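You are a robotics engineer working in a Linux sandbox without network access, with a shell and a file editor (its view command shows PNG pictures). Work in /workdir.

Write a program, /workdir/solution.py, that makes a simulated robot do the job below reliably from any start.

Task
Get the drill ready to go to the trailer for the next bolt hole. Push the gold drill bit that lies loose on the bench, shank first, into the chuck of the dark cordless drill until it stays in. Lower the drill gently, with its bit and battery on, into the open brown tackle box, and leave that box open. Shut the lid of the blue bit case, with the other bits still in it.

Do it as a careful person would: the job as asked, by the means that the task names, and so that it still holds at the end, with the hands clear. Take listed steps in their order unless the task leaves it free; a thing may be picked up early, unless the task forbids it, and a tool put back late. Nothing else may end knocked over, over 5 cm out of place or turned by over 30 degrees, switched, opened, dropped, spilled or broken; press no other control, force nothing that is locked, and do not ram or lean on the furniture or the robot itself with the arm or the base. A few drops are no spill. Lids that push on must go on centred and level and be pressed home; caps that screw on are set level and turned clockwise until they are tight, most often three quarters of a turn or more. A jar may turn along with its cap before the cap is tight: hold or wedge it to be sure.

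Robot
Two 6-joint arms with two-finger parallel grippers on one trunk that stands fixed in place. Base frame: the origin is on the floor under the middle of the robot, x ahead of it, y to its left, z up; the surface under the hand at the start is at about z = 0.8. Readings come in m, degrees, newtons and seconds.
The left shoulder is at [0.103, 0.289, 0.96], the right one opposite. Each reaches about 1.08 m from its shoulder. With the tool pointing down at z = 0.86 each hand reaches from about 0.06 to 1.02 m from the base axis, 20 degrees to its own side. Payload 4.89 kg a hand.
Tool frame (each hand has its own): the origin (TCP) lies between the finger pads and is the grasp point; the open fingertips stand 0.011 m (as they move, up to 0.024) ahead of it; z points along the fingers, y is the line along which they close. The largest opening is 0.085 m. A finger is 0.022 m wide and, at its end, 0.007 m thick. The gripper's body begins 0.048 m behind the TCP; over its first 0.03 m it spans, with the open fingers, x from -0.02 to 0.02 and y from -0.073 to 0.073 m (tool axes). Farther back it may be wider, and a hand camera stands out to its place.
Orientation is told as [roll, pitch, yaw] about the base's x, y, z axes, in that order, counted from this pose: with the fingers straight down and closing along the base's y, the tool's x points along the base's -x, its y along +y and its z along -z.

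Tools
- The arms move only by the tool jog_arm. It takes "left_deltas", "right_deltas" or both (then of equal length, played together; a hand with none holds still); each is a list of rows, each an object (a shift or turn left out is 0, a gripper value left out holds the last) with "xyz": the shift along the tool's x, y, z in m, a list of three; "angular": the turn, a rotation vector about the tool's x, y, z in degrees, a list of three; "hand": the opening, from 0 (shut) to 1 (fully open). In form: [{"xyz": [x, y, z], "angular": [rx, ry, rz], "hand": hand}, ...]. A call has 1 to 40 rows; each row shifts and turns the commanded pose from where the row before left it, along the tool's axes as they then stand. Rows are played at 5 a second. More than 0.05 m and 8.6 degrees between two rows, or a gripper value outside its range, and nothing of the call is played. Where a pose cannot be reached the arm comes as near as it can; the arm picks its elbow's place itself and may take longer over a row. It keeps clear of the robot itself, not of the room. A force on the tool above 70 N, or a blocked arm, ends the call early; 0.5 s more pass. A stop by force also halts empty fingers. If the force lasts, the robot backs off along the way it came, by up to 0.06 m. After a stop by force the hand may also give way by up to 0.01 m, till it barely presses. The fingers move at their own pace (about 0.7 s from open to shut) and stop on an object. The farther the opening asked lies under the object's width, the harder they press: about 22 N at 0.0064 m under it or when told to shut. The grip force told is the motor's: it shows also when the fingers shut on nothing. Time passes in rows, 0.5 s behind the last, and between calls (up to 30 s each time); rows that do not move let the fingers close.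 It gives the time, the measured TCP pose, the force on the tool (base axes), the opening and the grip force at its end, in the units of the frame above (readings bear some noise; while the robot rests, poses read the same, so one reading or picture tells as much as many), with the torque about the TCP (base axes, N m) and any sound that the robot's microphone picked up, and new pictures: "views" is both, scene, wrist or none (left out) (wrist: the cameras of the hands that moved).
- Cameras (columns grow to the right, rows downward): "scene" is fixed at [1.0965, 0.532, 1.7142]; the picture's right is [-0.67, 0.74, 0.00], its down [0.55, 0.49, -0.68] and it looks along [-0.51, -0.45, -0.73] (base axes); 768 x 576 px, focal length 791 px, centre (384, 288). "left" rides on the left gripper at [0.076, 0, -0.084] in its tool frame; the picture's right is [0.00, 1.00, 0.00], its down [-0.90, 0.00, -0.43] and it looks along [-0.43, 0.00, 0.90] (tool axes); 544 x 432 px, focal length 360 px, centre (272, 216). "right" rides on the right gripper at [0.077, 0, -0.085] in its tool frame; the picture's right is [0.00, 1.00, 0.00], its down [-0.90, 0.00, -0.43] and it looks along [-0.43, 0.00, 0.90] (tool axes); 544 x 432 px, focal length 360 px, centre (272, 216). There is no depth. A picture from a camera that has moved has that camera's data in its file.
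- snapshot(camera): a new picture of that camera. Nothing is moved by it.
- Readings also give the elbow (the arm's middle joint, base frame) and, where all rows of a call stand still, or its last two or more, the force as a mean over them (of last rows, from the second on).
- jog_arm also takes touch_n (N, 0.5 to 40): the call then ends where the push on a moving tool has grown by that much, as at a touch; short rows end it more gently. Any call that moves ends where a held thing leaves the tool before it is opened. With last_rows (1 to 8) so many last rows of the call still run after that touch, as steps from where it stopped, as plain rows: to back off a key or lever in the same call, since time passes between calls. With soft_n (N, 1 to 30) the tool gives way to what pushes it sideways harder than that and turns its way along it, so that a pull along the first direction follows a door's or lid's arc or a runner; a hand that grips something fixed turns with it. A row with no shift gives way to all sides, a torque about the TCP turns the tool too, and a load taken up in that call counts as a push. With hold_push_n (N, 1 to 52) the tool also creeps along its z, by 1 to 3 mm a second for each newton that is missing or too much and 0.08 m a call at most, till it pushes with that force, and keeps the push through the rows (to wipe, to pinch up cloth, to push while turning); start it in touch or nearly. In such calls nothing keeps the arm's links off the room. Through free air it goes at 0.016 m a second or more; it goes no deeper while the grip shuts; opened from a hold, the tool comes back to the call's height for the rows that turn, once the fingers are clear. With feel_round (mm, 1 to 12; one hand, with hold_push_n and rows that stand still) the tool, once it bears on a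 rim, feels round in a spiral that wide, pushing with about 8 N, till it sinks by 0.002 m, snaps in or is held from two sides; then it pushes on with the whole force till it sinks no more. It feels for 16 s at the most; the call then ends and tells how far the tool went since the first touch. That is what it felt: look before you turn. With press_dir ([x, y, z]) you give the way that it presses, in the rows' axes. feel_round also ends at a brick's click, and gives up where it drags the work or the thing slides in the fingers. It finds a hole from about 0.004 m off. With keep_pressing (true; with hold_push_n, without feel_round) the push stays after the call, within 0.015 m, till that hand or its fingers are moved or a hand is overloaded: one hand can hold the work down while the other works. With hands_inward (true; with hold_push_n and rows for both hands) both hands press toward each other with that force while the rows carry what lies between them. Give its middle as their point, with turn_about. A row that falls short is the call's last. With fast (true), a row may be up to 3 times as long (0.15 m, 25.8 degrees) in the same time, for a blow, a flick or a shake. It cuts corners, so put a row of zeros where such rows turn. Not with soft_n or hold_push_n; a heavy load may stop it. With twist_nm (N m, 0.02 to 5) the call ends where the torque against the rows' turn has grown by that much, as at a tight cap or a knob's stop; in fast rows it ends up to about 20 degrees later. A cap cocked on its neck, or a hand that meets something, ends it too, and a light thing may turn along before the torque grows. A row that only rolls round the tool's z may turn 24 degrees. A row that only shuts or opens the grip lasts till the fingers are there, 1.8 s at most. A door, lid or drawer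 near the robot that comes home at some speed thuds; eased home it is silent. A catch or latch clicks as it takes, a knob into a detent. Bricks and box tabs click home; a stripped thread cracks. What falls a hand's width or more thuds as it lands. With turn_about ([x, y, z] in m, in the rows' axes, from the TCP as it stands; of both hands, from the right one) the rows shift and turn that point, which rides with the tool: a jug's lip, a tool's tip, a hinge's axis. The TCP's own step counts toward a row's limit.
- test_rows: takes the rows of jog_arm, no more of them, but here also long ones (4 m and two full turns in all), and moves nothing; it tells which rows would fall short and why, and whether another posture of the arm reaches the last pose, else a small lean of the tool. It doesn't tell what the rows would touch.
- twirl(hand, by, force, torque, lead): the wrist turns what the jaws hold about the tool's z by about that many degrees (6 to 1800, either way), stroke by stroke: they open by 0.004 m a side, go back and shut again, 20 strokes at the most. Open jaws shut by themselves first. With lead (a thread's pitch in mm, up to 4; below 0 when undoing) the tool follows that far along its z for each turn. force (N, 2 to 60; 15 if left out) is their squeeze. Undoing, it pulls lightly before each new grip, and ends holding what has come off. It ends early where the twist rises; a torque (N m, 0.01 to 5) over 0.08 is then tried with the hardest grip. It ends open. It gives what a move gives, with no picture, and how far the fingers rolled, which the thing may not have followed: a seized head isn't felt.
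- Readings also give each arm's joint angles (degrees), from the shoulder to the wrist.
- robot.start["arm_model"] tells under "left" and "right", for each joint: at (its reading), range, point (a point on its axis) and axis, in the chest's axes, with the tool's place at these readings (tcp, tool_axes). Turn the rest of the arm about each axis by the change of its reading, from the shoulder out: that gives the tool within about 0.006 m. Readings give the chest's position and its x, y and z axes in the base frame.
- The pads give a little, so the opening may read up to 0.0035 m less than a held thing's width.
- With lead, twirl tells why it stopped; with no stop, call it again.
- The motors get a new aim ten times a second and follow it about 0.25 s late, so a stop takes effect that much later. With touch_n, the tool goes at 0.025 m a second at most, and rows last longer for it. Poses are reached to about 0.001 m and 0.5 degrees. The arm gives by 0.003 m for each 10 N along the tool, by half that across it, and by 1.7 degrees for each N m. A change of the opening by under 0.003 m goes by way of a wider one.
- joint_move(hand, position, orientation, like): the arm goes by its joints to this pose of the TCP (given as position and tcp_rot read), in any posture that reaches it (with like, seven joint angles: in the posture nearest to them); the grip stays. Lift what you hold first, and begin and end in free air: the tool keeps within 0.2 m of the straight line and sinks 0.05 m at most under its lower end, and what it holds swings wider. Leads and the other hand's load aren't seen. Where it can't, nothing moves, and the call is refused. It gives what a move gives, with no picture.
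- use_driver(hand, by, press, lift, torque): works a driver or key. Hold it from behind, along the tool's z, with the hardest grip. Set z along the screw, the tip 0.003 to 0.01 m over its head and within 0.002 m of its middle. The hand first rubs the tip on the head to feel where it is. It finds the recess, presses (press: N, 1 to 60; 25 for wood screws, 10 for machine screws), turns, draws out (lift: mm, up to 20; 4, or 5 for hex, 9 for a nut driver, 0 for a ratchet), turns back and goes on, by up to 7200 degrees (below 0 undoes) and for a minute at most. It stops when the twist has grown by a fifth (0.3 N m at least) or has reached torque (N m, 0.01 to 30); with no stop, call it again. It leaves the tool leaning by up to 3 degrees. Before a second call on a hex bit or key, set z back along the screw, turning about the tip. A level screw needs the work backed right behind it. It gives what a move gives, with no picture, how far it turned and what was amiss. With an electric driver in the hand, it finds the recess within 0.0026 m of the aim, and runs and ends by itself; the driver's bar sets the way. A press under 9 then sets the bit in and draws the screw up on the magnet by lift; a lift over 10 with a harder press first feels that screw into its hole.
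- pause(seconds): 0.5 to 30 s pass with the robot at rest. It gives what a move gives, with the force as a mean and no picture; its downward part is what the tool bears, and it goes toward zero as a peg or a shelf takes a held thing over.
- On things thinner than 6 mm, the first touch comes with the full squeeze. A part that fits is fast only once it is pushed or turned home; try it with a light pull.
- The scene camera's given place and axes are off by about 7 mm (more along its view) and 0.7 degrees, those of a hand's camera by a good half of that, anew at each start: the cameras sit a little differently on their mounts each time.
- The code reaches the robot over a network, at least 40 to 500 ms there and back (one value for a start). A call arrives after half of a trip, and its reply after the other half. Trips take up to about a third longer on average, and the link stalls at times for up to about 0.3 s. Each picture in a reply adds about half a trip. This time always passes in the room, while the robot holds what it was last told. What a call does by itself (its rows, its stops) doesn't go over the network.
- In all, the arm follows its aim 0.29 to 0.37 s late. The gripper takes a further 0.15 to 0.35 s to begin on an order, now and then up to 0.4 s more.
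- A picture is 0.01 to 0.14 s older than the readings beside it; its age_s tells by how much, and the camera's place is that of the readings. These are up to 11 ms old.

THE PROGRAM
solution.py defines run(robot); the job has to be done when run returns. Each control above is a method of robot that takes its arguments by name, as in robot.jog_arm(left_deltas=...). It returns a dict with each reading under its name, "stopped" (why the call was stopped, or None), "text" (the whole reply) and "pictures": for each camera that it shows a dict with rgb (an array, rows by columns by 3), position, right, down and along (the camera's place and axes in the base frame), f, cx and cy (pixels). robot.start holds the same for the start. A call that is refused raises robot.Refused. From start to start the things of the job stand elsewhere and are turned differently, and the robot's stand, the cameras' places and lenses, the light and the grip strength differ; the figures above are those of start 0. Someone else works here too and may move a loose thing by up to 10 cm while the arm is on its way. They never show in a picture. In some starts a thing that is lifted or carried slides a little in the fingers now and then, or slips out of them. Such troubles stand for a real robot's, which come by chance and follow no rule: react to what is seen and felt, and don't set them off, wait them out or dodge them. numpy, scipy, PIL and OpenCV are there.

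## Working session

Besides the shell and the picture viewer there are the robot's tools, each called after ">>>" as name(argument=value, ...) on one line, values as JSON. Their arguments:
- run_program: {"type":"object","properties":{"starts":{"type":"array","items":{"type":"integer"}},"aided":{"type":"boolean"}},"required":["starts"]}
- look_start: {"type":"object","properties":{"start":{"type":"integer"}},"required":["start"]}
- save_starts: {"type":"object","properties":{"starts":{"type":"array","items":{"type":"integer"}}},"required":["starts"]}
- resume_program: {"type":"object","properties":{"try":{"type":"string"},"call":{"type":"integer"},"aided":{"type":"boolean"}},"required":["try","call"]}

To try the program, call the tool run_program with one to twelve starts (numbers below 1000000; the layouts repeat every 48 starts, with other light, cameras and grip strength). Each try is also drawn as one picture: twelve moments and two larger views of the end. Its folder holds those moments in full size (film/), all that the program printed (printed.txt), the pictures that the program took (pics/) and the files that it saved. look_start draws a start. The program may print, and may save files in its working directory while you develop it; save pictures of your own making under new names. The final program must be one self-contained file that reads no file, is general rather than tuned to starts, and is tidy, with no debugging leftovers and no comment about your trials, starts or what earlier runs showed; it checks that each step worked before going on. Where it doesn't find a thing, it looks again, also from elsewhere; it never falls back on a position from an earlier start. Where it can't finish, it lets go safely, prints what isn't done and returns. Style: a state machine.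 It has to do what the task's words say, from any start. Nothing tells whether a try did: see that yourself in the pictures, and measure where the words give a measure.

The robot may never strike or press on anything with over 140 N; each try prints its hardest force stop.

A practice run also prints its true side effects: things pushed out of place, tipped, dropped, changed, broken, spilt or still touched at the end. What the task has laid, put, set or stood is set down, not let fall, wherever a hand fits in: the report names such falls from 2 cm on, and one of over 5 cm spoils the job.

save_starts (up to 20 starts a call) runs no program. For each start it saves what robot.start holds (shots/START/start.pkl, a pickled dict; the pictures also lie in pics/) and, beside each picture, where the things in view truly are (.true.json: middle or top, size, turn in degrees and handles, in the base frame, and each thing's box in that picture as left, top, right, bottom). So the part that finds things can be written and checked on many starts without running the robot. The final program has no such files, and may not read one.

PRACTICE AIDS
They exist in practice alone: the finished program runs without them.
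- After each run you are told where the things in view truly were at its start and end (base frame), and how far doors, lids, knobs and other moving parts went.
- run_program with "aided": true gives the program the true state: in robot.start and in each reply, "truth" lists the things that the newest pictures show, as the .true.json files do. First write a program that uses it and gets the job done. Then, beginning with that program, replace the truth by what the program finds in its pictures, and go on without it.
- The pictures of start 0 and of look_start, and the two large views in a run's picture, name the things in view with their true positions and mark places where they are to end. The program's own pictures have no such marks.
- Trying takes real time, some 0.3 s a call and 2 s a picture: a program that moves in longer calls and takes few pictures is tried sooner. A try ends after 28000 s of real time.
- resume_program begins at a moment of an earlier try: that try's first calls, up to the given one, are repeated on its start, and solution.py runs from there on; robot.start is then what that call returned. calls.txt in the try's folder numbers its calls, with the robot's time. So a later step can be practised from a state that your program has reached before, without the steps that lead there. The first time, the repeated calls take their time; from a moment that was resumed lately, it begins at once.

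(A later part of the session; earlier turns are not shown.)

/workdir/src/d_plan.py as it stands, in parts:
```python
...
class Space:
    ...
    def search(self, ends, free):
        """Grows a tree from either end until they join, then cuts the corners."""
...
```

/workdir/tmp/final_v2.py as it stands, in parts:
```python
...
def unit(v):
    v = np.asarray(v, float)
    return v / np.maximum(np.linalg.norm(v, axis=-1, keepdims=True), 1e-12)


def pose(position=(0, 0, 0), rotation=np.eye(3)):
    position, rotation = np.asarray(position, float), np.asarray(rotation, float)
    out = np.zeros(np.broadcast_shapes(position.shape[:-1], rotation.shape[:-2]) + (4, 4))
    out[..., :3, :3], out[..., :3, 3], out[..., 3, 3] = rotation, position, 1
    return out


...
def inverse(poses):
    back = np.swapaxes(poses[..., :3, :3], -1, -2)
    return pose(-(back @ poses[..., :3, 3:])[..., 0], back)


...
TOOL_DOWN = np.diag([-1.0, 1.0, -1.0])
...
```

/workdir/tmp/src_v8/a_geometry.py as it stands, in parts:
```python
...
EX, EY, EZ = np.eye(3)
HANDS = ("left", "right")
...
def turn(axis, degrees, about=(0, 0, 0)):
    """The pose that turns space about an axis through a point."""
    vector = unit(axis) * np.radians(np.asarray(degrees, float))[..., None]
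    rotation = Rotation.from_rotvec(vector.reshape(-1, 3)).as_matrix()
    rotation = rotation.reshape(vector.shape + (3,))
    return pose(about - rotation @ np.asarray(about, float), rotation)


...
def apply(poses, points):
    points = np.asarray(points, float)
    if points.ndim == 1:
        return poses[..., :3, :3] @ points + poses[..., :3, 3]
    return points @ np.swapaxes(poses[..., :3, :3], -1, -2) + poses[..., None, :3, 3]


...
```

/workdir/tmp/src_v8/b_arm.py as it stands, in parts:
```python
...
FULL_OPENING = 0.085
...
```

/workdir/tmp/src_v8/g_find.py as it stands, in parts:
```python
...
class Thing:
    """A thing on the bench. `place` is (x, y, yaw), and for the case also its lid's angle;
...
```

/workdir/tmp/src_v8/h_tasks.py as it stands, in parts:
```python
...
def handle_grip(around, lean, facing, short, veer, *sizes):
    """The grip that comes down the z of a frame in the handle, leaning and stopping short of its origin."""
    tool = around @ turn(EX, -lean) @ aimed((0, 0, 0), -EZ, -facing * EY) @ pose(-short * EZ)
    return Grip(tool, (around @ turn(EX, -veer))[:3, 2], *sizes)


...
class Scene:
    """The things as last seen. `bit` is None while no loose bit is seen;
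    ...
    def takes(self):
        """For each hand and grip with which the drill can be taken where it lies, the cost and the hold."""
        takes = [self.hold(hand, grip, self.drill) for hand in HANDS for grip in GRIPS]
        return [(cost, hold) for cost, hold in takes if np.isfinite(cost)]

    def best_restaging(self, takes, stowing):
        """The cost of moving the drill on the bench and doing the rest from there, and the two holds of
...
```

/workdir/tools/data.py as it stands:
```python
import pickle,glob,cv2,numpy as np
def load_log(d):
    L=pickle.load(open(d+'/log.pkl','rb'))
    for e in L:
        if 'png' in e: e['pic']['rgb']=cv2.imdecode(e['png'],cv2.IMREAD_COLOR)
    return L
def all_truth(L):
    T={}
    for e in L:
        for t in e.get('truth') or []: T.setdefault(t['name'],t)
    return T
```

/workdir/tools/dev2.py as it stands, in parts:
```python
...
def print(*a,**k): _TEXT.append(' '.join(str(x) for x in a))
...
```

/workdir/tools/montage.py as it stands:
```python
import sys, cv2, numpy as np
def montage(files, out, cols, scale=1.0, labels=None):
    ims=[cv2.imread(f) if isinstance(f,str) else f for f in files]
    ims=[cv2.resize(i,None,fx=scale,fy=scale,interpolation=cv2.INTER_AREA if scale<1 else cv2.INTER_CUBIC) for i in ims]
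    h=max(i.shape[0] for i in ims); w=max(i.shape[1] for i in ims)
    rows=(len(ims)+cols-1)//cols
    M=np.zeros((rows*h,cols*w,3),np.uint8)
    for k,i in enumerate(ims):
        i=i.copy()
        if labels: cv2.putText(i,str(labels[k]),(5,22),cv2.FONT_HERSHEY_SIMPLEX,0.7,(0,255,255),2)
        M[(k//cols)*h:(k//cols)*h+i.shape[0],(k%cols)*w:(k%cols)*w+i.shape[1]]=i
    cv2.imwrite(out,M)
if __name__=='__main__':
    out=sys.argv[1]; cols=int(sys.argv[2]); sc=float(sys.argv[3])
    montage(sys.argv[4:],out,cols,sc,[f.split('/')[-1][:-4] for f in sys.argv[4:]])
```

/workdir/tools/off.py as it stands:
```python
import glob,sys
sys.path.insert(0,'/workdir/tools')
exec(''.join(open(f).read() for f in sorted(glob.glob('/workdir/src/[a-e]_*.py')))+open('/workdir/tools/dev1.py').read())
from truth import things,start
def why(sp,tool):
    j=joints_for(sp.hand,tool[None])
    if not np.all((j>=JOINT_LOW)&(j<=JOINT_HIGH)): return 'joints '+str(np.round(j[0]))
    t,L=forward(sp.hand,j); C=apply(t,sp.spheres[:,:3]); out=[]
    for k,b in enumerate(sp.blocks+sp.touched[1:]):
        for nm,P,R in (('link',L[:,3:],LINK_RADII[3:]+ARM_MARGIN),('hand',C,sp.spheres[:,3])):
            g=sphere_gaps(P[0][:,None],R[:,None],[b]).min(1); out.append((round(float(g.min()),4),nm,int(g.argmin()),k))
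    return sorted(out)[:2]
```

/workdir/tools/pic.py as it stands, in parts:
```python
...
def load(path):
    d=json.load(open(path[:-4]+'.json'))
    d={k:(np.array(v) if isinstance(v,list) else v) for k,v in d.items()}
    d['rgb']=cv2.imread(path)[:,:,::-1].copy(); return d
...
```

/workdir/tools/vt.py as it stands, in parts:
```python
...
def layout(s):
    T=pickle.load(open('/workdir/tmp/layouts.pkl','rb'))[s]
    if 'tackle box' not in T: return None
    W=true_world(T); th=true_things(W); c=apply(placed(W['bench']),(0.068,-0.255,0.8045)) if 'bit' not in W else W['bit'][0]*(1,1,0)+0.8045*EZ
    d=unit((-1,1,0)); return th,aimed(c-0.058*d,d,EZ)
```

>>> run_program(starts=[536471,304135,581467], aided=true)

```text
start 536471: the program ran to its end; ended at 1008 s after 464 calls; force stops 0; side effects: none; picture: runs/058_start536471/film.png
truly, at the start (base frame, m): drill chuck middle [0.65, 0.099, 0.948], turned to -0.0 degrees (shut 0.0, open 360.0); black cordless drill middle [0.668, 0.07, 0.86], turned 31.0 degrees; tackle box top [0.972, -0.08, 0.804], turned -37.0 degrees; blue bit case lid middle [0.737, 0.352, 0.888], turned to 112.0 degrees (shut 0.0, open 112.0); drill clutch ring middle [0.644, 0.109, 0.913], turned to 0.0 degrees (shut 0.0, open 120.0); large drill bit middle [0.505, -0.01, 0.805], turned -135.0 degrees; drill trigger middle [0.667, 0.07, 0.886], slid to -0.0 (shut 0.0, open 0.008); drill speed switch middle [0.62, 0.148, 0.891], slid to 0.0 (shut 0.0, open 0.01); drill direction switch middle [0.659, 0.093, 0.873], slid to 0.005 (shut -0.005, open 0.005); drill battery middle [0.733, -0.039, 0.864], turned 31.0 degrees
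truly, at the end (base frame, m): drill chuck middle [0.97, 0.003, 0.952], turned to 0.5 degrees (shut 0.0, open 360.0); black cordless drill middle [0.967, -0.031, 0.864], turned -5.0 degrees; blue bit case lid middle [0.815, 0.274, 0.826], turned to -0.0 degrees (shut 0.0, open 112.0)
truly, parts that move: drill chuck turns from 0 (shut) to 360 (open) degrees: -0 at the start, -0.2 to 0.5 on the way, 0.5 at the end; blue bit case lid turns from 0 (shut) to 112 (open) degrees: 112 at the start, -0 to 112 on the way, -0 at the end; drill clutch ring turns from 0 (shut) to 120 (open) degrees: 0 at the start, 0 to 0 on the way, 0 at the end; drill trigger slides from 0 (shut) to 8 (open) mm: -0 at the start, -0 to -0 on the way, -0 at the end; drill speed switch slides from 0 (shut) to 10 (open) mm: 0 at the start, 0 to 0 on the way, 0 at the end; drill direction switch slides from -5 (shut) to 5 (open) mm: 5 at the start, 4.9 to 5 on the way, 5 at the end; blue bit case latch slides from 0 (shut) to 22 (open) mm: 0 at the start, 0 to 0 on the way, 0 at the end; tackle box lid turns from 0 (shut) to 98 (open) degrees: 98 at the start, 98 to 98 on the way, 98 at the end
Setback: INJECTED DROP / The job is done. / calls 464 setbacks 1 t 1008

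start 304135: the program ran to its end; ended at 989 s after 460 calls; force stops 0; side effects: none; picture: runs/058_start304135/film.png
truly, at the start (base frame, m): drill chuck middle [0.594, 0.055, 0.948], turned to -0.0 degrees (shut 0.0, open 360.0); black cordless drill middle [0.582, 0.023, 0.86], turned -20.0 degrees; tackle box top [0.746, -0.261, 0.804], turned 54.0 degrees; blue bit case lid middle [0.702, 0.246, 0.888], turned to 112.0 degrees (shut 0.0, open 112.0); drill clutch ring middle [0.598, 0.066, 0.913], turned to 0.0 degrees (shut 0.0, open 120.0); drill speed switch middle [0.613, 0.109, 0.891], slid to 0.0 (shut 0.0, open 0.01); tackle box lid middle [0.829, -0.145, 1.136], turned to 98.0 degrees (shut 0.0, open 98.0); drill battery middle [0.539, -0.096, 0.864], turned -20.0 degrees; drill trigger middle [0.582, 0.024, 0.886], slid to -0.0 (shut 0.0, open 0.008); drill direction switch middle [0.595, 0.044, 0.873], slid to 0.005 (shut -0.005, open 0.005); brown tackle box middle [0.748, -0.258, 0.895], turned 54.0 degrees; large drill bit middle [0.47, -0.116, 0.805], turned -135.0 degrees; thickest drill bit middle [0.736, 0.132, 0.809], turned -135.0 degrees; thick drill bit middle [0.759, 0.148, 0.808], turned -135.0 degrees; blue bit case middle [0.776, 0.172, 0.811], turned -135.0 degrees; medium drill bit middle [0.785, 0.163, 0.807], turned -135.0 degrees
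truly, at the end (base frame, m): drill chuck middle [0.82, -0.258, 0.952], turned to 1.7 degrees (shut 0.0, open 360.0); black cordless drill middle [0.786, -0.258, 0.864], turned -90.0 degrees; blue bit case lid middle [0.78, 0.168, 0.826], turned to -0.0 degrees (shut 0.0, open 112.0)
truly, parts that move: drill chuck turns from 0 (shut) to 360 (open) degrees: -0 at the start, -0.1 to 2.3 on the way, 1.7 at the end; blue bit case lid turns from 0 (shut) to 112 (open) degrees: 112 at the start, -0 to 112 on the way, -0 at the end; drill clutch ring turns from 0 (shut) to 120 (open) degrees: 0 at the start, 0 to 0 on the way, 0 at the end; drill speed switch slides from 0 (shut) to 10 (open) mm: 0 at the start, 0 to 0 on the way, 0 at the end; tackle box lid turns from 0 (shut) to 98 (open) degrees: 98 at the start, 98 to 98 on the way, 98 at the end; drill trigger slides from 0 (shut) to 8 (open) mm: -0 at the start, -0 to -0 on the way, -0 at the end; drill direction switch slides from -5 (shut) to 5 (open) mm: 5 at the start, 4.9 to 5 on the way, 5 at the end; blue bit case latch slides from 0 (shut) to 22 (open) mm: 0 at the start, 0 to 0 on the way, 0 at the end
Setback: INJECTED DROP / The job is done. / calls 460 setbacks 1 t 989

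start 581467: the program ran to its end; ended at 1194 s after 527 calls; force stops 1, the hardest at 70 N; side effects: none; picture: runs/058_start581467/film.png
truly, at the start (base frame, m): drill chuck middle [0.544, 0.128, 0.948], turned to -0.0 degrees (shut 0.0, open 360.0); black cordless drill middle [0.51, 0.131, 0.86], turned -94.0 degrees; tackle box top [0.823, 0.02, 0.804], turned 142.0 degrees; blue bit case lid middle [0.702, 0.387, 0.888], turned to 112.0 degrees (shut 0.0, open 112.0); tackle box lid middle [0.711, 0.108, 1.136], turned to 98.0 degrees (shut 0.0, open 98.0); brown tackle box middle [0.819, 0.023, 0.895], turned 142.0 degrees; drill clutch ring middle [0.556, 0.127, 0.913], turned to 0.0 degrees (shut 0.0, open 120.0); drill trigger middle [0.51, 0.131, 0.886], slid to -0.0 (shut 0.0, open 0.008); drill speed switch middle [0.601, 0.124, 0.891], slid to 0.0 (shut 0.0, open 0.01); drill direction switch middle [0.534, 0.124, 0.873], slid to 0.005 (shut -0.005, open 0.005); large drill bit middle [0.47, 0.025, 0.805], turned -135.0 degrees
truly, at the end (base frame, m): drill chuck middle [0.82, 0.087, 0.952], turned to -0.1 degrees (shut 0.0, open 360.0); black cordless drill middle [0.819, 0.053, 0.864], turned -2.0 degrees; tackle box top [0.823, 0.02, 0.804], turned 142.0 degrees; blue bit case lid middle [0.78, 0.309, 0.826], turned to -0.0 degrees (shut 0.0, open 112.0)
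truly, parts that move: drill chuck turns from 0 (shut) to 360 (open) degrees: -0 at the start, -0.1 to 2.2 on the way, -0.1 at the end; blue bit case lid turns from 0 (shut) to 112 (open) degrees: 112 at the start, -0 to 112 on the way, -0 at the end; tackle box lid turns from 0 (shut) to 98 (open) degrees: 98 at the start, 98 to 98 on the way, 98 at the end; drill clutch ring turns from 0 (shut) to 120 (open) degrees: 0 at the start, 0 to 0 on the way, 0 at the end; drill trigger slides from 0 (shut) to 8 (open) mm: -0 at the start, -0 to -0 on the way, -0 at the end; drill speed switch slides from 0 (shut) to 10 (open) mm: 0 at the start, 0 to 0 on the way, 0 at the end; drill direction switch slides from -5 (shut) to 5 (open) mm: 5 at the start, 5 to 5 on the way, 5 at the end; blue bit case latch slides from 0 (shut) to 22 (open) mm: 0.1 at the start, 0 to 0.1 on the way, 0 at the end
Setback: INJECTED DROP / The job is done. / calls 527 setbacks 1 t 1194
```

```bash
cd /workdir; grep -v "^      \(box\|# hole\|# push\)" runs/058_start581467/log.txt | cut -c1-190 | sed -n '/INJECTED/,$p' | head -60; for s in 536471 304135; do grep "^\[" runs/058_start$s/log.txt | cut -d' ' -f3 | tr '\n' ' '; echo; done
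```

```text
Setback: INJECTED DROP
[168] t=370 recover
[169] t=371 survey
      # sign True 0 [0.13 0.07 0.14 0.09 0.   0.13]
[200] t=444 decide
[201] t=452 take_drill
[217] t=491 carry_drill
      # route len 0.68 tilt 72 cpu 2
      # slide [ 3.79  0.29 11.52] shift [0. 0. 0.]
[225] t=516 set_drill_down
   [227] stop: stopped in row 16 (left hand): the force on the tool changed by as much as was asked; the commanded pose now l
        touch_n 5 f [ -0.2   0.5 -10.7] tq [ 0.18 -0.03  0.03] w 0.0663 g 27.4 q [ 2.7 42.5  0.  76.2 46.5 82.  -1.6]
[234] t=542 survey
      # sign True 0 [0.11 0.11 0.06 0.1  0.   0.15]
[262] t=598 decide
[264] t=602 take_drill
[285] t=652 carry_drill
      # route len 0.25 tilt 71 cpu 1
   [287] CHUCK 2.1 -0.1
      # slide [0. 0. 0.] shift [0. 0. 0.]
[290] t=661 set_drill_down
   [292] stop: stopped in row 4 (right hand): the force on the tool changed by as much as was asked; the commanded pose now l
        touch_n 5 f [  0.2   0.  -13.3] tq [ 0.14 -0.01  0.  ] w 0.0433 g 29.4 q [ 35.4  30.1   0.   91.2 124.5  87.3 -39.1]
[326] t=735 survey
      # sign True 0 [ 0.15  0.25  0.    0.   -0.    0.  ]
[354] t=790 decide
[356] t=794 take_drill
[374] t=834 carry_drill
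      # route len 1.34 tilt 24 cpu 7
      # slide [-9.41 -1.53  0.92] shift [-1.97 -9.37  0.  ]
[384] t=866 set_drill_down
   [388] stop: stopped in row 14 (right hand): the force on the tool changed by as much as was asked; the commanded pose now 
        touch_n 5 f [ -0.4  -0.6 -13.4] tq [0.05 0.02 0.01] w 0.0437 g 30.0 q [ 19.7  58.4   0.   38.8  98.8  85.3 -68. ]
   [390] stop: stopped in row 6 (right hand): the force on the tool changed by as much as was asked; the commanded pose now l
        touch_n 5 f [ -0.6   0.2 -12.6] tq [ 0.   -0.02  0.02] w 0.0437 g 29.9 q [ 19.9  58.5   0.   39.4  99.7  86.1 -67.9]
[415] t=939 survey
      # sign True 0 [0.   0.   0.   0.09 0.14 0.   0.16 0.  ]
[461] t=1036 decide
[461] t=1036 shut_case
   [476] heard: thud
   [477] stop: stopped in row 11 (left hand): the force on the tool changed by as much as was asked; the commanded pose now l
        touch_n 5 f [-0.5 -0.7  1.1] tq [-0.03  0.    0.04] w 0.0 g 20.2 q [-10.   40.5   0.   86.4 141.8  68.8 127.6]
[480] t=1091 survey
      # sign True 0 [0.   0.   0.   0.1  0.13 0.   0.16 0.  ]
[526] t=1190 decide
The job is done.
calls 527 setbacks 1 t 1194
get_ready survey decide pick_bit present_bit insert_bit press_bit try_bit survey decide take_drill recover survey decide take_drill carry_drill set_drill_down survey decide take_drill carry_drill set_drill_down survey decide take_drill carry_drill set_drill_down survey decide shut_case survey decide 
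get_ready survey decide pick_bit present_bit insert_bit press_bit try_bit survey decide take_drill recover survey decide take_drill carry_drill set_drill_down survey decide take_drill carry_drill set_drill_down survey decide take_drill carry_drill set_drill_down survey decide shut_case survey decide 
```

View /workdir/runs/058_start581467/film.png

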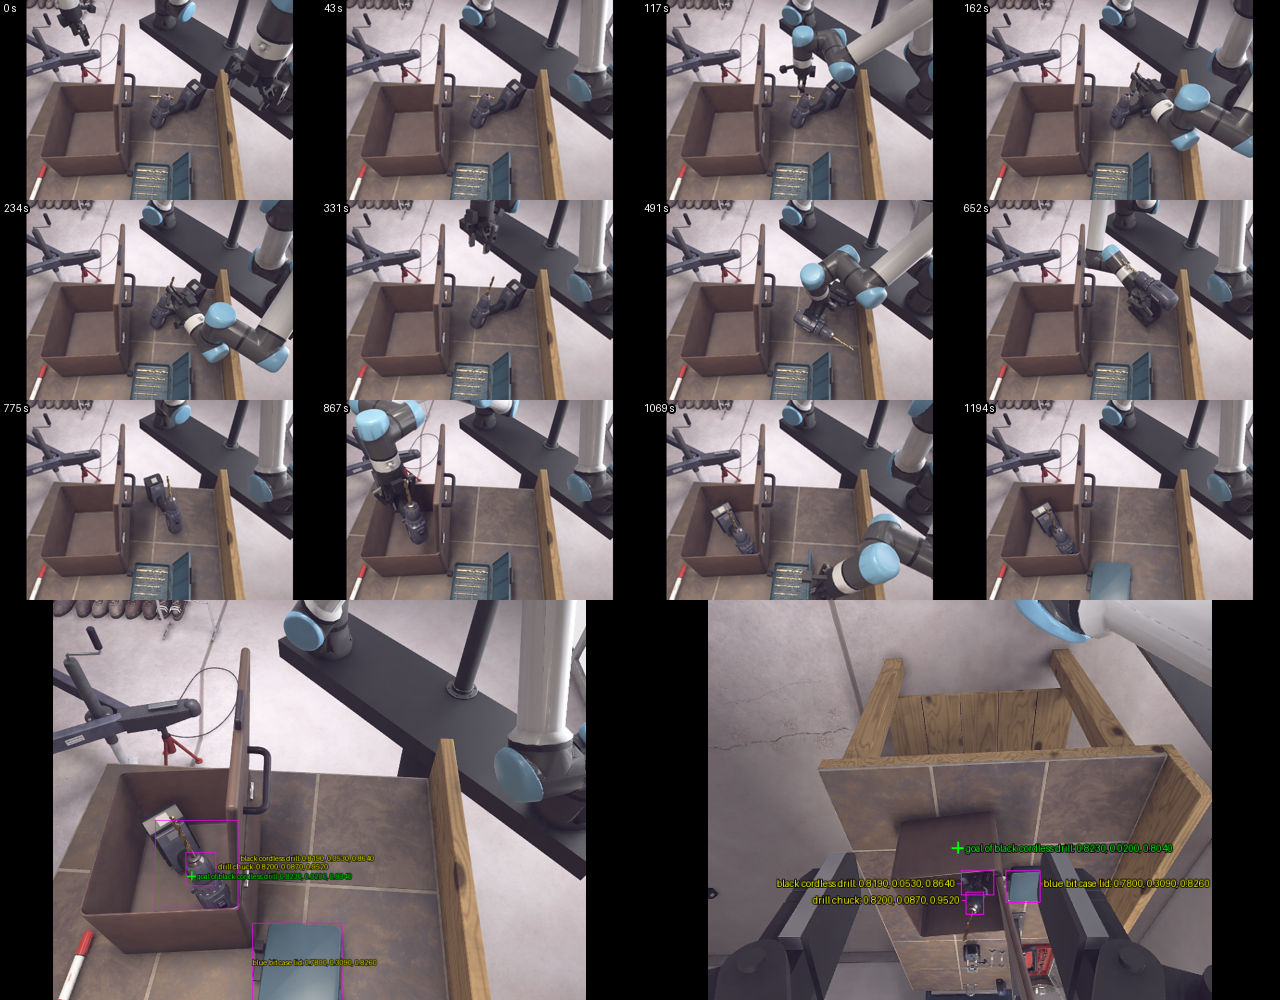

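```bash
cd /workdir; grep -B8 "INJECTED" runs/058_start581467/log.txt | cut -c1-200 | head -12; python3 tmp/p17.py runs/058_start581467 371 392 right | cut -c1-110; grep -h "# slide" runs/058_start536471/log.txt runs/058_start304135/log.txt;  sed -n '/^\[217\]/,/^\[225\]/p' runs/058_start581467/log.txt | cut -c1-200
```

```text
[142] t=313 decide
      box [-1.74  1.26] -0.1 | case [-0.95  0.44] lid 112.6/112.0 | drill0 [ 1.   1.3 -0.4] [ 0.3 -0.3 -0.1] | sup 0.68 0.78 0.98 0.84 cpu 3
[144] t=317 take_drill
      box [-1.74  1.26] -0.1 | case [-0.95  0.44] lid 112.6/112.0 | drill0 [ 1.1  2.2 -0.6] [ 0.3  0.2 -0. ] | sup 0.68 0.78 0.98 0.86 cpu 2
   [166] stop: stopped in row 1 (right hand): the force on the tool passed its limit at 70 N (the readings are from after the
        touch_n None f [-0.6 -0.5  0.8] tq [0.04 0.   0.01] w 0.0828 g 0.1 q [ 49.4  45.1   0.   57.5  79.7 110.8  59. ]
   [166] heard: thud
   [166] CHUCK 0.1 2.2
Setback: INJECTED DROP
371 rot [ 0.1 -4.4 74.7] tcp in drill [ 0.2  3.5 -1.6] turn [ 0.3 -0.2 -0.4] g in drill [ 0.  -3.2 -9.5] chuck
372 rot [ 0.  -4.2 75.2] tcp in drill [ 0.   2.6 -1.7] turn [ 0.1 -0.1  0. ] g in drill [ 0.  -3.2 -9.5] chuck
373 rot [ 0.  -4.2 75.2] tcp in drill [ 0.   2.6 -1.7] turn [ 0.1 -0.1  0. ] g in drill [ 0.  -3.2 -9.5] chuck
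375 rot [ 5.9  1.4 72.2] tcp in drill [ 0.3  3.1 -1.3] turn [-0.1 -0.3 -0.2] g in drill [ 1.1 -2.3 -9.7] chuck
376 rot [18.9 11.8 83.2] tcp in drill [-0.5  4.6  4.3] turn [ 2.2 -1.1  0.1] g in drill [ 3.4  0.  -9.4] chuck
377 rot [-2.3 17.2 59.1] tcp in drill [-0.2  4.   4.4] turn [ 2.1 -1.4 -0.1] g in drill [ -0.1   0.8 -10. ] ch
378 rot [-14.4  15.1  34.6] tcp in drill [-0.3  5.1  3.8] turn [ 2.4 -1.1 -0.2] g in drill [-2.2  0.6 -9.7] ch
379 rot [-8.7  1.2 52.3] tcp in drill [ 0.4  2.5 11.7] turn [11.5 -0.7 -0.4] g in drill [-1.4 -0.3 -9.9] chuck
380 rot [-8.1 -5.4 79.7] tcp in drill [ 0.6  1.8 18.4] turn [16.4  1.2 -0.3] g in drill [-1.6 -0.6 -9.9] chuck
381 rot [-5.1 -4.6 87.7] tcp in drill [ 1.   2.2 18.9] turn [16.5  1.1 -0.6] g in drill [-1.1 -0.4 -9.9] chuck
382 rot [-5.1 -4.6 87.7] tcp in drill [ 1.   2.3 19. ] turn [16.5  1.1 -0.6] g in drill [-1.1 -0.4 -9.9] chuck
385 rot [-3.6 -4.3 87.6] tcp in drill [ 0.5  3.  18. ] turn [16.9  1.5 -0.1] g in drill [ -0.9  -0.3 -10. ] ch
386 rot [ 0.  -4.  87.7] tcp in drill [ 0.7  2.9 17.9] turn [16.7  1.  -0.8] g in drill [ -0.2  -0.3 -10. ] ch
387 rot [ 0.4 -4.3 87.7] tcp in drill [ 0.4  2.1 18.9] turn [16.5  1.4 -0.2] g in drill [ -0.2  -0.4 -10. ] ch
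388 rot [ 0.3 -5.  87.7] tcp in drill [ 0.8  3.8 18.2] turn [13.7  1.2 -0.5] g in drill [-0.2 -1.  -9.9] chuck
389 rot [ 0.4 -4.7 87.8] tcp in drill [ 0.5  3.  17.9] turn [13.5  1.3 -0.4] g in drill [-0.2 -1.  -9.9] chuck
390 rot [-0.2 -4.3 87.8] tcp in drill [ 0.9  4.7 17.5] turn [ 9.6  1.1 -0.4] g in drill [-0.2 -1.6 -9.9] chuck
391 rot [ 0.1 -3.9 87.8] tcp in drill [ 0.5  5.  17.4] turn [ 9.7  1.5 -0.2] g in drill [-0.2 -1.5 -9.9] chuck
392 rot [ 0.1 -4.  87.8] tcp in drill [ 0.1  5.1 17.2] turn [ 9.8  1.5 -0.2] g in drill [-0.2 -1.5 -9.9] chuck
      # slide [0. 0. 0.] shift [0. 0. 0.]
      # slide [0. 0. 0.] shift [0. 0. 0.]
      # slide [0. 0. 0.] shift [0. 0. 0.]
      # slide [0. 0. 0.] shift [0. 0. 0.]
      # slide [0. 0. 0.] shift [0. 0. 0.]
      # slide [0. 0. 0.] shift [0. 0. 0.]
[217] t=491 carry_drill
      # route len 0.68 tilt 72 cpu 2
      # slide [ 3.79  0.29 11.52] shift [0. 0. 0.]
      box [-2.09  1.27] -0.1 | case [-1.03  0.38] lid 112.5/112.0 | drill1 [28.8  8.2 -8.7] [ -3.7   8.7 -11. ] | sup 0.68 0.78 0.98 0.47 cpu 2
[225] t=516 set_drill_down
```

```bash
cd /workdir; sed -n '/^\[169\]/,/^\[234\]/p' runs/058_start581467/log.txt | grep -o "^\[.*\|drill[0-9].*" | cut -c1-140; for s in 536471 304135; do sed -n '/INJECTED/,$p' runs/058_start$s/log.txt | grep -o "^\[.*\|drill[0-9].*" | cut -c1-140 | head -14; done
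```

```text
[169] t=371 survey
drill1 [ 0.1  1.7 -0.9] [ 0.2 -0.   0.1] | sup 0.68 0.78 0.98 0.81 cpu 15
[200] t=444 decide
drill1 [ 0.1  1.7 -0.9] [ 0.2 -0.   0.1] | sup 0.68 0.78 0.98 0.81 cpu 4
[201] t=452 take_drill
drill1 [27.5 -0.2 -2.9] [ -0.6   3.4 -11.6] | sup 0.68 0.78 0.98 0.47 cpu 1
[217] t=491 carry_drill
drill1 [28.8  8.2 -8.7] [ -3.7   8.7 -11. ] | sup 0.68 0.78 0.98 0.47 cpu 2
[225] t=516 set_drill_down
drill3 [10.1 -0.   2.6] [ 0.   7.5 -0. ] | sup 0.68 0.78 0.98 0.00 cpu 0
[234] t=542 survey
[145] t=298 recover
drill0 [ 145.6  -47.1 -148.3] [  2.6  85.4 -31.5] | sup 0.65 0.83 0.95 0.86 cpu 0
[146] t=299 survey
drill1 [-0.1 -0.9  1.5] [ 0.4 -0.   0.1] | sup 0.65 0.83 0.95 0.83 cpu 15
[177] t=364 decide
drill1 [-0.1 -0.9  1.5] [ 0.4 -0.   0.1] | sup 0.65 0.83 0.95 0.83 cpu 4
[178] t=373 take_drill
drill1 [43.5 -0.9 -7.6] [ -2.9   6.3 -17.4] | sup 0.65 0.83 0.95 0.56 cpu 1
[193] t=406 carry_drill
drill1 [ 50.2   0.4 -10.5] [ -4.3   6.9 -20.3] | sup 0.65 0.83 0.95 0.56 cpu 1
[198] t=416 set_drill_down
drill3 [-22.3   0.1   1.1] [-0.  -2.5 -0.2] | sup 0.65 0.83 0.95 0.00 cpu 0
[207] t=439 survey
drill3 [ 1.4 -0.   0.5] [-0.  -0.1 -0.2] | sup 0.65 0.83 0.95 0.87 cpu 4
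[147] t=310 recover
drill0 [ 145.8  -43.4 -138.2] [ 10.2  87.4 -24.3] | sup 0.60 0.90 0.95 0.84 cpu 0
[148] t=311 survey
drill1 [0.  0.2 1.3] [ 1.  -0.1  0.1] | sup 0.60 0.90 0.95 0.72 cpu 14
[176] t=370 decide
drill1 [0.  0.2 1.3] [ 1.  -0.1  0.1] | sup 0.60 0.90 0.95 0.72 cpu 4
[178] t=379 take_drill
drill1 [23.8 -0.6 -1.9] [ -0.4   3.  -10. ] | sup 0.60 0.90 0.95 0.56 cpu 1
[194] t=414 carry_drill
drill1 [28.1  4.1 -4.9] [ -2.5   3.9 -10.8] | sup 0.60 0.90 0.95 0.56 cpu 2
[200] t=428 set_drill_down
drill3 [-10.4   0.    0.4] [ 0.   2.7 -0.1] | sup 0.60 0.90 0.95 0.00 cpu 0
[209] t=452 survey
drill3 [ 1.9 -0.   0.3] [ 0.   0.5 -0.1] | sup 0.60 0.90 0.95 0.88 cpu 5
```

```bash
cd /workdir; for r in 057_start437598 $(ls runs | grep "^047"); do grep -o "^\[.*\|drill[0-9].*" runs/$r/log.txt | grep -A5 -m1 "take_drill" | grep "^drill" | cut -c1-100 | grep -A2 -m1 "^drill[12]" | tr '\n' ';'; echo; done; python3 - <<'E'
import pickle,sys,numpy as np
exec(open('/workdir/tmp/final_v2.py').read())
np.set_printoptions(precision=2,suppress=True,linewidth=200)
def drill_truth(T):
    c=T['drill chuck']; a=unit(c['axis']); m=np.array(c['pivot']); b=np.array(T['drill battery']['centre'])
    y=m-b; y=unit(y-a*(y@a)); return pose(m,np.column_stack([np.cross(y,a),y,a]))
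L=pickle.load(open('/workdir/runs/058_start536471/log.pkl','rb'))
for e in L:
    if e['kind']=='call' and 186<=e['n']<=207 and 'left_position' in e['r']:
        r=e['r']; T={t['name']:t for t in r.get('truth') or []}
        h='left' if 'left_deltas' in e['kw'] else 'right' if 'right_deltas' in e['kw'] else h
        tool=pose(r[h+'_position'],Rotation.from_euler('xyz',r[h+'_tcp_rot'],degrees=True).as_matrix()@TOOL_DOWN)
        if 'drill chuck' in T and 'drill battery' in T:
            D=drill_truth(T); G=inverse(D)@tool
            print(e['n'],h,'tcp in drill',G[:3,3]*1000,'toolz',G[:3,2],'up in drill',D[2,:3],'w',r[h+'_gripper_width'],'f',np.array(r[h+'_ft_force']),'tq',np.array(r[h+'_torque']))
E
```

```text
drill1 [0.7 1.6 0.3] [-0.2  0.  -0. ] | bit [-0.15 -1.56 -0.5 ] | sup 0.62 0.84 0.91 0.56 1.00 cpu 2;drill1 [ 5.   6.2 -4.2] [-1.9  1.5 -0.6] | bit [-0.15 -1.56 -0.5 ] | sup 0.62 0.84 0.91 0.56 1.00 cp;drill3 [2.9 0.  2.3] [-0.   1.7  0.2] | bit [-0.15 -1.56 -0.5 ] | sup 0.62 0.84 0.91 0.00 1.00 cpu 0;




drill1 [2.2 1.7 2. ] [ 0.8  0.1 -0.7] | bit [ 2.1  -0.44 -0.5 ] | sup 0.63 0.74 0.94 0.39 0.99 cpu 1;drill1 [ 9.7  8.1 -6.2] [-2.4  0.3 -0.3] | bit [ 2.1  -0.44 -0.5 ] | sup 0.63 0.74 0.94 0.39 0.99 cp;drill3 [ 9.3  0.  -2.9] [-0.   0.4  0.1] | bit [ 2.1  -0.44 -0.5 ] | sup 0.63 0.74 0.94 0.00 0.99 cp;
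drill1 [0.5 0.2 0.3] [ 0.4 -0.4 -0.3] | bit [ 0.07  1.03 -0.5 ] | sup 0.62 0.78 0.94 0.55 1.00 cpu 2;drill1 [ 8.8  7.6 -5.5] [-2.3  1.2 -2.6] | bit [ 0.07  1.03 -0.5 ] | sup 0.62 0.78 0.94 0.55 1.00 cp;drill3 [ 2.5 -0.   1.4] [ 0.   1.6 -0.2] | bit [ 0.07  1.03 -0.5 ] | sup 0.62 0.78 0.94 0.00 1.00 cp;
drill1 [ 1.8  2.4 -0.3] [-0.2  0.3 -0.3] | bit [ 1.48 -0.72 -0.5 ] | sup 0.61 0.92 0.97 0.58 1.00 cp;drill1 [ 9.3  8.  -4.4] [-2.5  1.6 -2.2] | bit [ 1.48 -0.72 -0.5 ] | sup 0.61 0.92 0.97 0.58 1.00 cp;drill3 [ 2.4 -0.   0.2] [ 0.   1.1 -0. ] | bit [ 1.48 -0.72 -0.5 ] | sup 0.61 0.92 0.97 0.00 1.00 cp;


drill1 [1.8 1.2 1.6] [ 1.2  0.4 -0.8] | bit [-0.57 -1.88 -0.5 ] | sup 0.57 0.68 0.94 0.51 1.00 cpu 1;drill1 [ 3.   6.7 -2.5] [-1.9  0.4 -1.8] | bit [-0.57 -1.88 -0.5 ] | sup 0.57 0.68 0.94 0.51 1.00 cp;drill3 [-1.2  0.   1. ] [-0.  -0.1 -0. ] | bit [-0.57 -1.88 -0.5 ] | sup 0.57 0.68 0.94 0.00 1.00 cp;Traceback (most recent call last):
  File "<stdin>", line 11, in <module>
NameError: name 'h' is not defined
```

```bash
cd /workdir; cat > tmp/p22.py <<'E'
import pickle,sys,numpy as np
exec(open('/workdir/tmp/final_v2.py').read())
np.set_printoptions(precision=2,suppress=True,linewidth=200)
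def drill_truth(T):
    c=T['drill chuck']; a=unit(c['axis']); m=np.array(c['pivot']); b=np.array(T['drill battery']['centre'])
    y=m-b; y=unit(y-a*(y@a)); return pose(m,np.column_stack([np.cross(y,a),y,a]))
L=pickle.load(open(sys.argv[1]+'/log.pkl','rb')); a,b=int(sys.argv[2]),int(sys.argv[3]); h='left'
for e in L:
    if e['kind']=='call' and a<=e['n']<=b and 'left_position' in e['r']:
        r=e['r']; T={t['name']:t for t in r.get('truth') or []}
        h='left' if 'left_deltas' in e['kw'] else 'right' if 'right_deltas' in e['kw'] else h
        tool=pose(r[h+'_position'],Rotation.from_euler('xyz',r[h+'_tcp_rot'],degrees=True).as_matrix()@TOOL_DOWN)
        if 'drill chuck' in T and 'drill battery' in T:
            D=drill_truth(T); G=inverse(D)@tool
            print(e['n'],h[0],'tcp',np.round(G[:3,3]*1000),'z',G[:3,2],'up',D[2,:3],'w',r[h+'_gripper_width'],r[h+'_grip_force'],'fz',r[h+'_ft_force'][2],'tq',np.array(r[h+'_torque']))
E
python3 tmp/p22.py runs/058_start536471 187 204; grep -n "take_drill" runs/057_start437598/log.txt | head -2; python3 tmp/p22.py runs/057_start437598 42 54
```

```text
188 l tcp [  48.  -87. -105.] z [-0.95 -0.3   0.02] up [ 1.   -0.06  0.  ] w 0.0854 0.1 fz -0.3 tq [ 0.   -0.01  0.02]
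189 l tcp [  -1. -103. -104.] z [-0.95 -0.31  0.02] up [ 1.   -0.06  0.  ] w 0.0854 0.1 fz 0.5 tq [0.   0.   0.02]
190 l tcp [  -0. -103. -104.] z [-0.95 -0.31  0.02] up [ 1.   -0.06  0.  ] w 0.067 33.8 fz 1.9 tq [ 0.02  0.04 -0.08]
191 l tcp [   1. -103. -105.] z [-0.99 -0.    0.14] up [ 0.93 -0.35 -0.1 ] w 0.0665 31.4 fz -12.8 tq [ 0.32 -0.25 -0.02]
192 l tcp [   1. -103. -105.] z [-0.99 -0.    0.14] up [ 0.93 -0.35 -0.1 ] w 0.0665 30.7 fz -12.2 tq [ 0.38 -0.24 -0.01]
194 l tcp [   1. -103. -106.] z [-0.99  0.03  0.14] up [0.96 0.26 0.09] w 0.0665 30.9 fz -13.2 tq [ 0.41 -0.14  0.  ]
195 l tcp [   1. -102. -105.] z [-0.99  0.05  0.15] up [ 0.35  0.93 -0.09] w 0.066 31.1 fz -14.1 tq [ 0.43 -0.03  0.  ]
196 l tcp [   1. -102. -105.] z [-0.99  0.05  0.15] up [ 0.35  0.93 -0.09] w 0.066 30.3 fz -12.9 tq [ 0.44 -0.03  0.  ]
199 l tcp [   1. -102. -105.] z [-0.99  0.05  0.14] up [ 0.34  0.94 -0.09] w 0.066 30.3 fz -12.8 tq [ 0.42 -0.04  0.01]
200 l tcp [   1. -102. -105.] z [-0.99  0.05  0.15] up [ 0.34  0.94 -0.09] w 0.066 29.1 fz -13.3 tq [ 0.48 -0.01  0.  ]
201 l tcp [   1. -102. -106.] z [-0.99  0.05  0.15] up [ 0.34  0.94 -0.08] w 0.066 29.7 fz -8.5 tq [ 0.08 -0.06  0.07]
202 l tcp [   1. -102. -106.] z [-0.99  0.04  0.15] up [ 0.34  0.94 -0.07] w 0.066 31.0 fz -3.7 tq [-0.21 -0.05  0.01]
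203 l tcp [   1. -102. -106.] z [-0.99  0.04  0.15] up [ 0.34  0.94 -0.07] w 0.066 30.1 fz -2.9 tq [-0.17 -0.03  0.  ]
204 l tcp [   1. -103. -105.] z [-0.99  0.04  0.15] up [ 0.34  0.94 -0.07] w 0.066 29.4 fz 1.4 tq [-0.41  0.01 -0.01]
7:[33] t=76 take_drill
21:[94] t=197 take_drill
43 l tcp [  50.  -86. -105.] z [-0.95 -0.31  0.02] up [ 1.   -0.06  0.  ] w 0.085 0.0 fz 0.2 tq [-0.02  0.05 -0.01]
44 l tcp [   0. -101. -105.] z [-0.95 -0.31  0.02] up [ 1.   -0.06  0.  ] w 0.085 0.0 fz 0.2 tq [-0.01 -0.01 -0.03]
45 l tcp [  -0. -102. -104.] z [-0.95 -0.3   0.02] up [ 1.   -0.06  0.  ] w 0.085 0.0 fz -0.4 tq [-0.02 -0.01  0.01]
46 l tcp [   1. -102. -104.] z [-0.95 -0.31  0.02] up [ 1.   -0.06  0.  ] w 0.085 0.0 fz -0.4 tq [-0.02  0.01 -0.02]
47 l tcp [   1. -102. -105.] z [-0.95 -0.31  0.02] up [ 1.   -0.06  0.  ] w 0.085 0.2 fz -0.6 tq [-0.04 -0.03  0.  ]
48 l tcp [   1. -102. -106.] z [-0.95 -0.31  0.02] up [ 1.   -0.06  0.  ] w 0.067 43.9 fz 3.3 tq [-0.12 -0.14 -0.05]
49 l tcp [   1. -103. -105.] z [-0.95 -0.31  0.02] up [ 1.   -0.06  0.  ] w 0.067 43.8 fz -12.6 tq [ 0.39 -0.14  0.  ]
50 l tcp [   1. -103. -105.] z [-0.95 -0.31  0.02] up [ 1.   -0.06  0.  ] w 0.067 44.1 fz -12.6 tq [ 0.34 -0.12  0.  ]
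52 r tcp [492. -55. 562.] z [-0.96 -0.06 -0.28] up [ 1.   -0.07  0.  ] w 0.0854 0.0 fz 0.3 tq [ 0.01 -0.02  0.02]
53 l tcp [   1. -102. -105.] z [-0.95 -0.29  0.06] up [0.86 0.48 0.15] w 0.0665 40.3 fz -13.6 tq [ 0.37  0.   -0.02]
54 l tcp [   2. -101. -106.] z [-0.95 -0.3   0.05] up [ 0.01  1.   -0.03] w 0.0665 40.0 fz -12.4 tq [ 0.38 -0.02  0.  ]
```

```bash
cd /workdir; python3 - <<'E'
import glob,re
for f in sorted(glob.glob('runs/0[3-5]*/log.txt')):
    L=open(f).read().split('\n')
    for i,l in enumerate(L):
        if l.endswith('carry_drill') and i and re.search(r'drill[12] \[',L[i-1]):
            rest='\n'.join(L[i:i+14]); a=re.search(r'drill[12] (\[.*?\] \[.*?\])',L[i-1]).group(1)
            b=re.search(r'drill[12] (\[.*?\] \[.*?\])',rest); c=re.search(r'drill3 (\[.*?\] \[.*?\])',rest)
            g=re.findall(r'grip (\w+) ([\d.]+)','\n'.join(L)); g2=re.findall(r' g ([\d.]+)',rest)
            sh=lambda s:re.sub(r'\s+',' ',s.split('] ')[1])
            print(f.split('/')[1],sh(a),b and sh(b.group(1)),c and re.sub(r'\s+',' ',c.group(1)),g[:1],g2[:1])
E
```

```text
030_start30 [-0.2 -0.1 -0.3] [-1.3 0.2 -1.7] [-2.5 -0. 1.4] [ 0. -0.7 0.1] [] []
039_start48553 [ 0.1 0. -1.2] [-1.9 0. -1.1] [-0.6 0. -0.2] [-0. -0.2 -0. ] [('right', '35.5')] []
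039_start48604 [-0. -0.1 -0.5] [-2.1 0.4 -1.7] [-1. 0. 1.7] [-0. -0.1 -0. ] [('right', '44.6')] []
040_start96121 [ 0.7 -0. -0.9] [-2.3 0.6 -1.7] [-0.6 -0. -0.3] [ 0. -0.1 0.2] [('right', '35.9')] []
040_start96273 [ 0.5 -0.1 -0.5] [-1.1 -0. -1. ] [-2.2 0. 0.2] [-0. -0.2 -0. ] [('left', '43.7')] []
047_start144025 [ 0.8 0.1 -0.7] [-2.4 0.3 -0.3] [ 9.3 0. -2.9] [-0. 0.4 0.1] [('right', '43.9')] []
047_start144028 [ 0.4 -0.4 -0.3] [-2.3 1.2 -2.6] [ 2.5 -0. 1.4] [ 0. 1.6 -0.2] [('right', '44.2')] []
047_start144030 [-0.2 0.3 -0.3] [-2.5 1.6 -2.2] [ 2.4 -0. 0.2] [ 0. 1.1 -0. ] [('right', '37.9')] []
047_start96273 [ 1.2 0.4 -0.8] [-1.9 0.4 -1.8] [-1.2 0. 1. ] [-0. -0.1 -0. ] [('left', '43.7')] []
057_start437598 [-0.2 0. -0. ] [-1.9 1.5 -0.6] [2.9 0. 2.3] [-0. 1.7 0.2] [('right', '45.0')] ['40.2']
058_start304135 [ -0.4 3. -10. ] [ -2.5 3.9 -10.8] [-10.4 0. 0.4] [ 0. 2.7 -0.1] [('left', '36.9')] ['32.7']
058_start536471 [ -2.9 6.3 -17.4] [ -4.3 6.9 -20.3] [-22.3 0.1 1.1] [-0. -2.5 -0.2] [('right', '34.3')] ['29.1']
058_start581467 [ -0.6 3.4 -11.6] [ -3.7 8.7 -11. ] [10.1 -0. 2.6] [ 0. 7.5 -0. ] [('left', '29.8')] ['27.4']
```

```bash
cd /workdir; python3 tmp/p22.py runs/058_start304135 190 208 | cut -c1-100| sed -n '1,3p;6,8p'; python3 tmp/p22.py runs/058_start581467 213 230 | cut -c1-100 | sed -n '1,3p;8,11p'; grep -ho "grip [a-z]* [0-9.]*" runs/04[0-7]*/log.txt -m1 | awk '{print $3}' | sort -n | tr '\n' ' '; cat > tmp/p23.py <<'E'
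exec(open('/workdir/tools/vt.py').read())
import time
for s in range(48):
    L=layout(s)
    if L is None: continue
    th,bit=L
    if th['drill'].rest==0: continue
    c=apply(bit,0.058*EZ); S=Scene(bit=Thing('bit',(c[0],c[1],135.)),**th); out=[]; st={h:(0,None) for h in HANDS}
    for lean in (0,4,8,18):
        GRIPS=[handle_grip(pose((0, -0.104, -0.105)) @ turn(EX, -3.6) @ turn(EY, roll), lean, facing, 0.0, lean, 0.09, 0.067, FULL_OPENING) for roll in (-90, 90) for facing in (-1, 1)]
        tk=S.takes(); cost,m=S.best_restaging(tk,st)
        out.append('%d: take %.1f all %.1f'%(lean,min([c for c,_ in tk],default=np.inf),cost))
    print(s,' | '.join(out),flush=True)
E
timeout 550 python3 tmp/p23.py
```

```text
190 l tcp [   0. -101. -105.] z [-0.99 -0.14  0.01] up [ 1.   -0.06  0.  ] w 0.0854 0.0 fz 0.1 tq [-
191 l tcp [   1. -102. -105.] z [-0.99 -0.14  0.01] up [ 1.   -0.06  0.  ] w 0.0673 36.2 fz 0.2 tq [
192 l tcp [   1. -103. -106.] z [-1.    0.04  0.06] up [ 0.97 -0.23 -0.05] w 0.0673 35.4 fz -13.3 tq
196 l tcp [   1. -102. -106.] z [-1.    0.05  0.06] up [0.75 0.46 0.48] w 0.0673 35.4 fz -12.8 tq [ 
197 l tcp [   1. -101. -105.] z [-1.    0.05  0.08] up [ 0.19  0.98 -0.05] w 0.0663 33.0 fz -12.9 tq
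198 l tcp [   1. -102. -105.] z [-1.    0.05  0.08] up [ 0.19  0.98 -0.05] w 0.0663 32.7 fz -13.7 tq
213 l tcp [   1. -101. -105.] z [-0.95 -0.31  0.02] up [ 1.   -0.06  0.  ] w 0.0851 0.1 fz 0.2 tq [ 
214 l tcp [   1. -102. -105.] z [-0.95 -0.31  0.02] up [ 1.   -0.06  0.  ] w 0.0671 29.6 fz -0.2 tq 
215 l tcp [   1. -102. -106.] z [-0.99 -0.11  0.08] up [ 0.97 -0.25 -0.06] w 0.0668 27.9 fz -12.9 tq
221 l tcp [   6. -101. -107.] z [-0.98 -0.11  0.18] up [0.32 0.95 0.06] w 0.0663 27.5 fz -14.7 tq [ 
222 l tcp [   5. -102. -106.] z [-0.98 -0.11  0.18] up [ 0.19  0.98 -0.08] w 0.0663 27.3 fz -13.1 tq
223 l tcp [   5. -102. -106.] z [-0.98 -0.11  0.18] up [ 0.19  0.98 -0.08] w 0.0663 27.1 fz -12.2 tq
226 l tcp [   6. -102. -106.] z [-0.98 -0.11  0.18] up [ 0.19  0.98 -0.08] w 0.0663 27.6 fz -13.2 tq
19.3 20.6 22.2 23.3 23.5 24.9 26.4 26.6 26.8 33.9 34.9 35.3 35.9 36.2 36.8 37.7 37.9 43.7 43.7 43.9 44.2 44.5 25 0: take 0.9 all 18.7 | 4: take 0.9 all 14.0 | 8: take 0.9 all 13.5 | 18: take 0.9 all 12.9
28 0: take 0.6 all 13.5 | 4: take 0.6 all 13.2 | 8: take 0.6 all 12.7 | 18: take 0.6 all 12.8
30 0: take 0.6 all inf | 4: take 0.6 all inf | 8: take 0.6 all 14.8 | 18: take 0.6 all 13.2
33 0: take 1.2 all inf | 4: take 1.2 all inf | 8: take 1.2 all 16.3 | 18: take 1.2 all 13.5
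```

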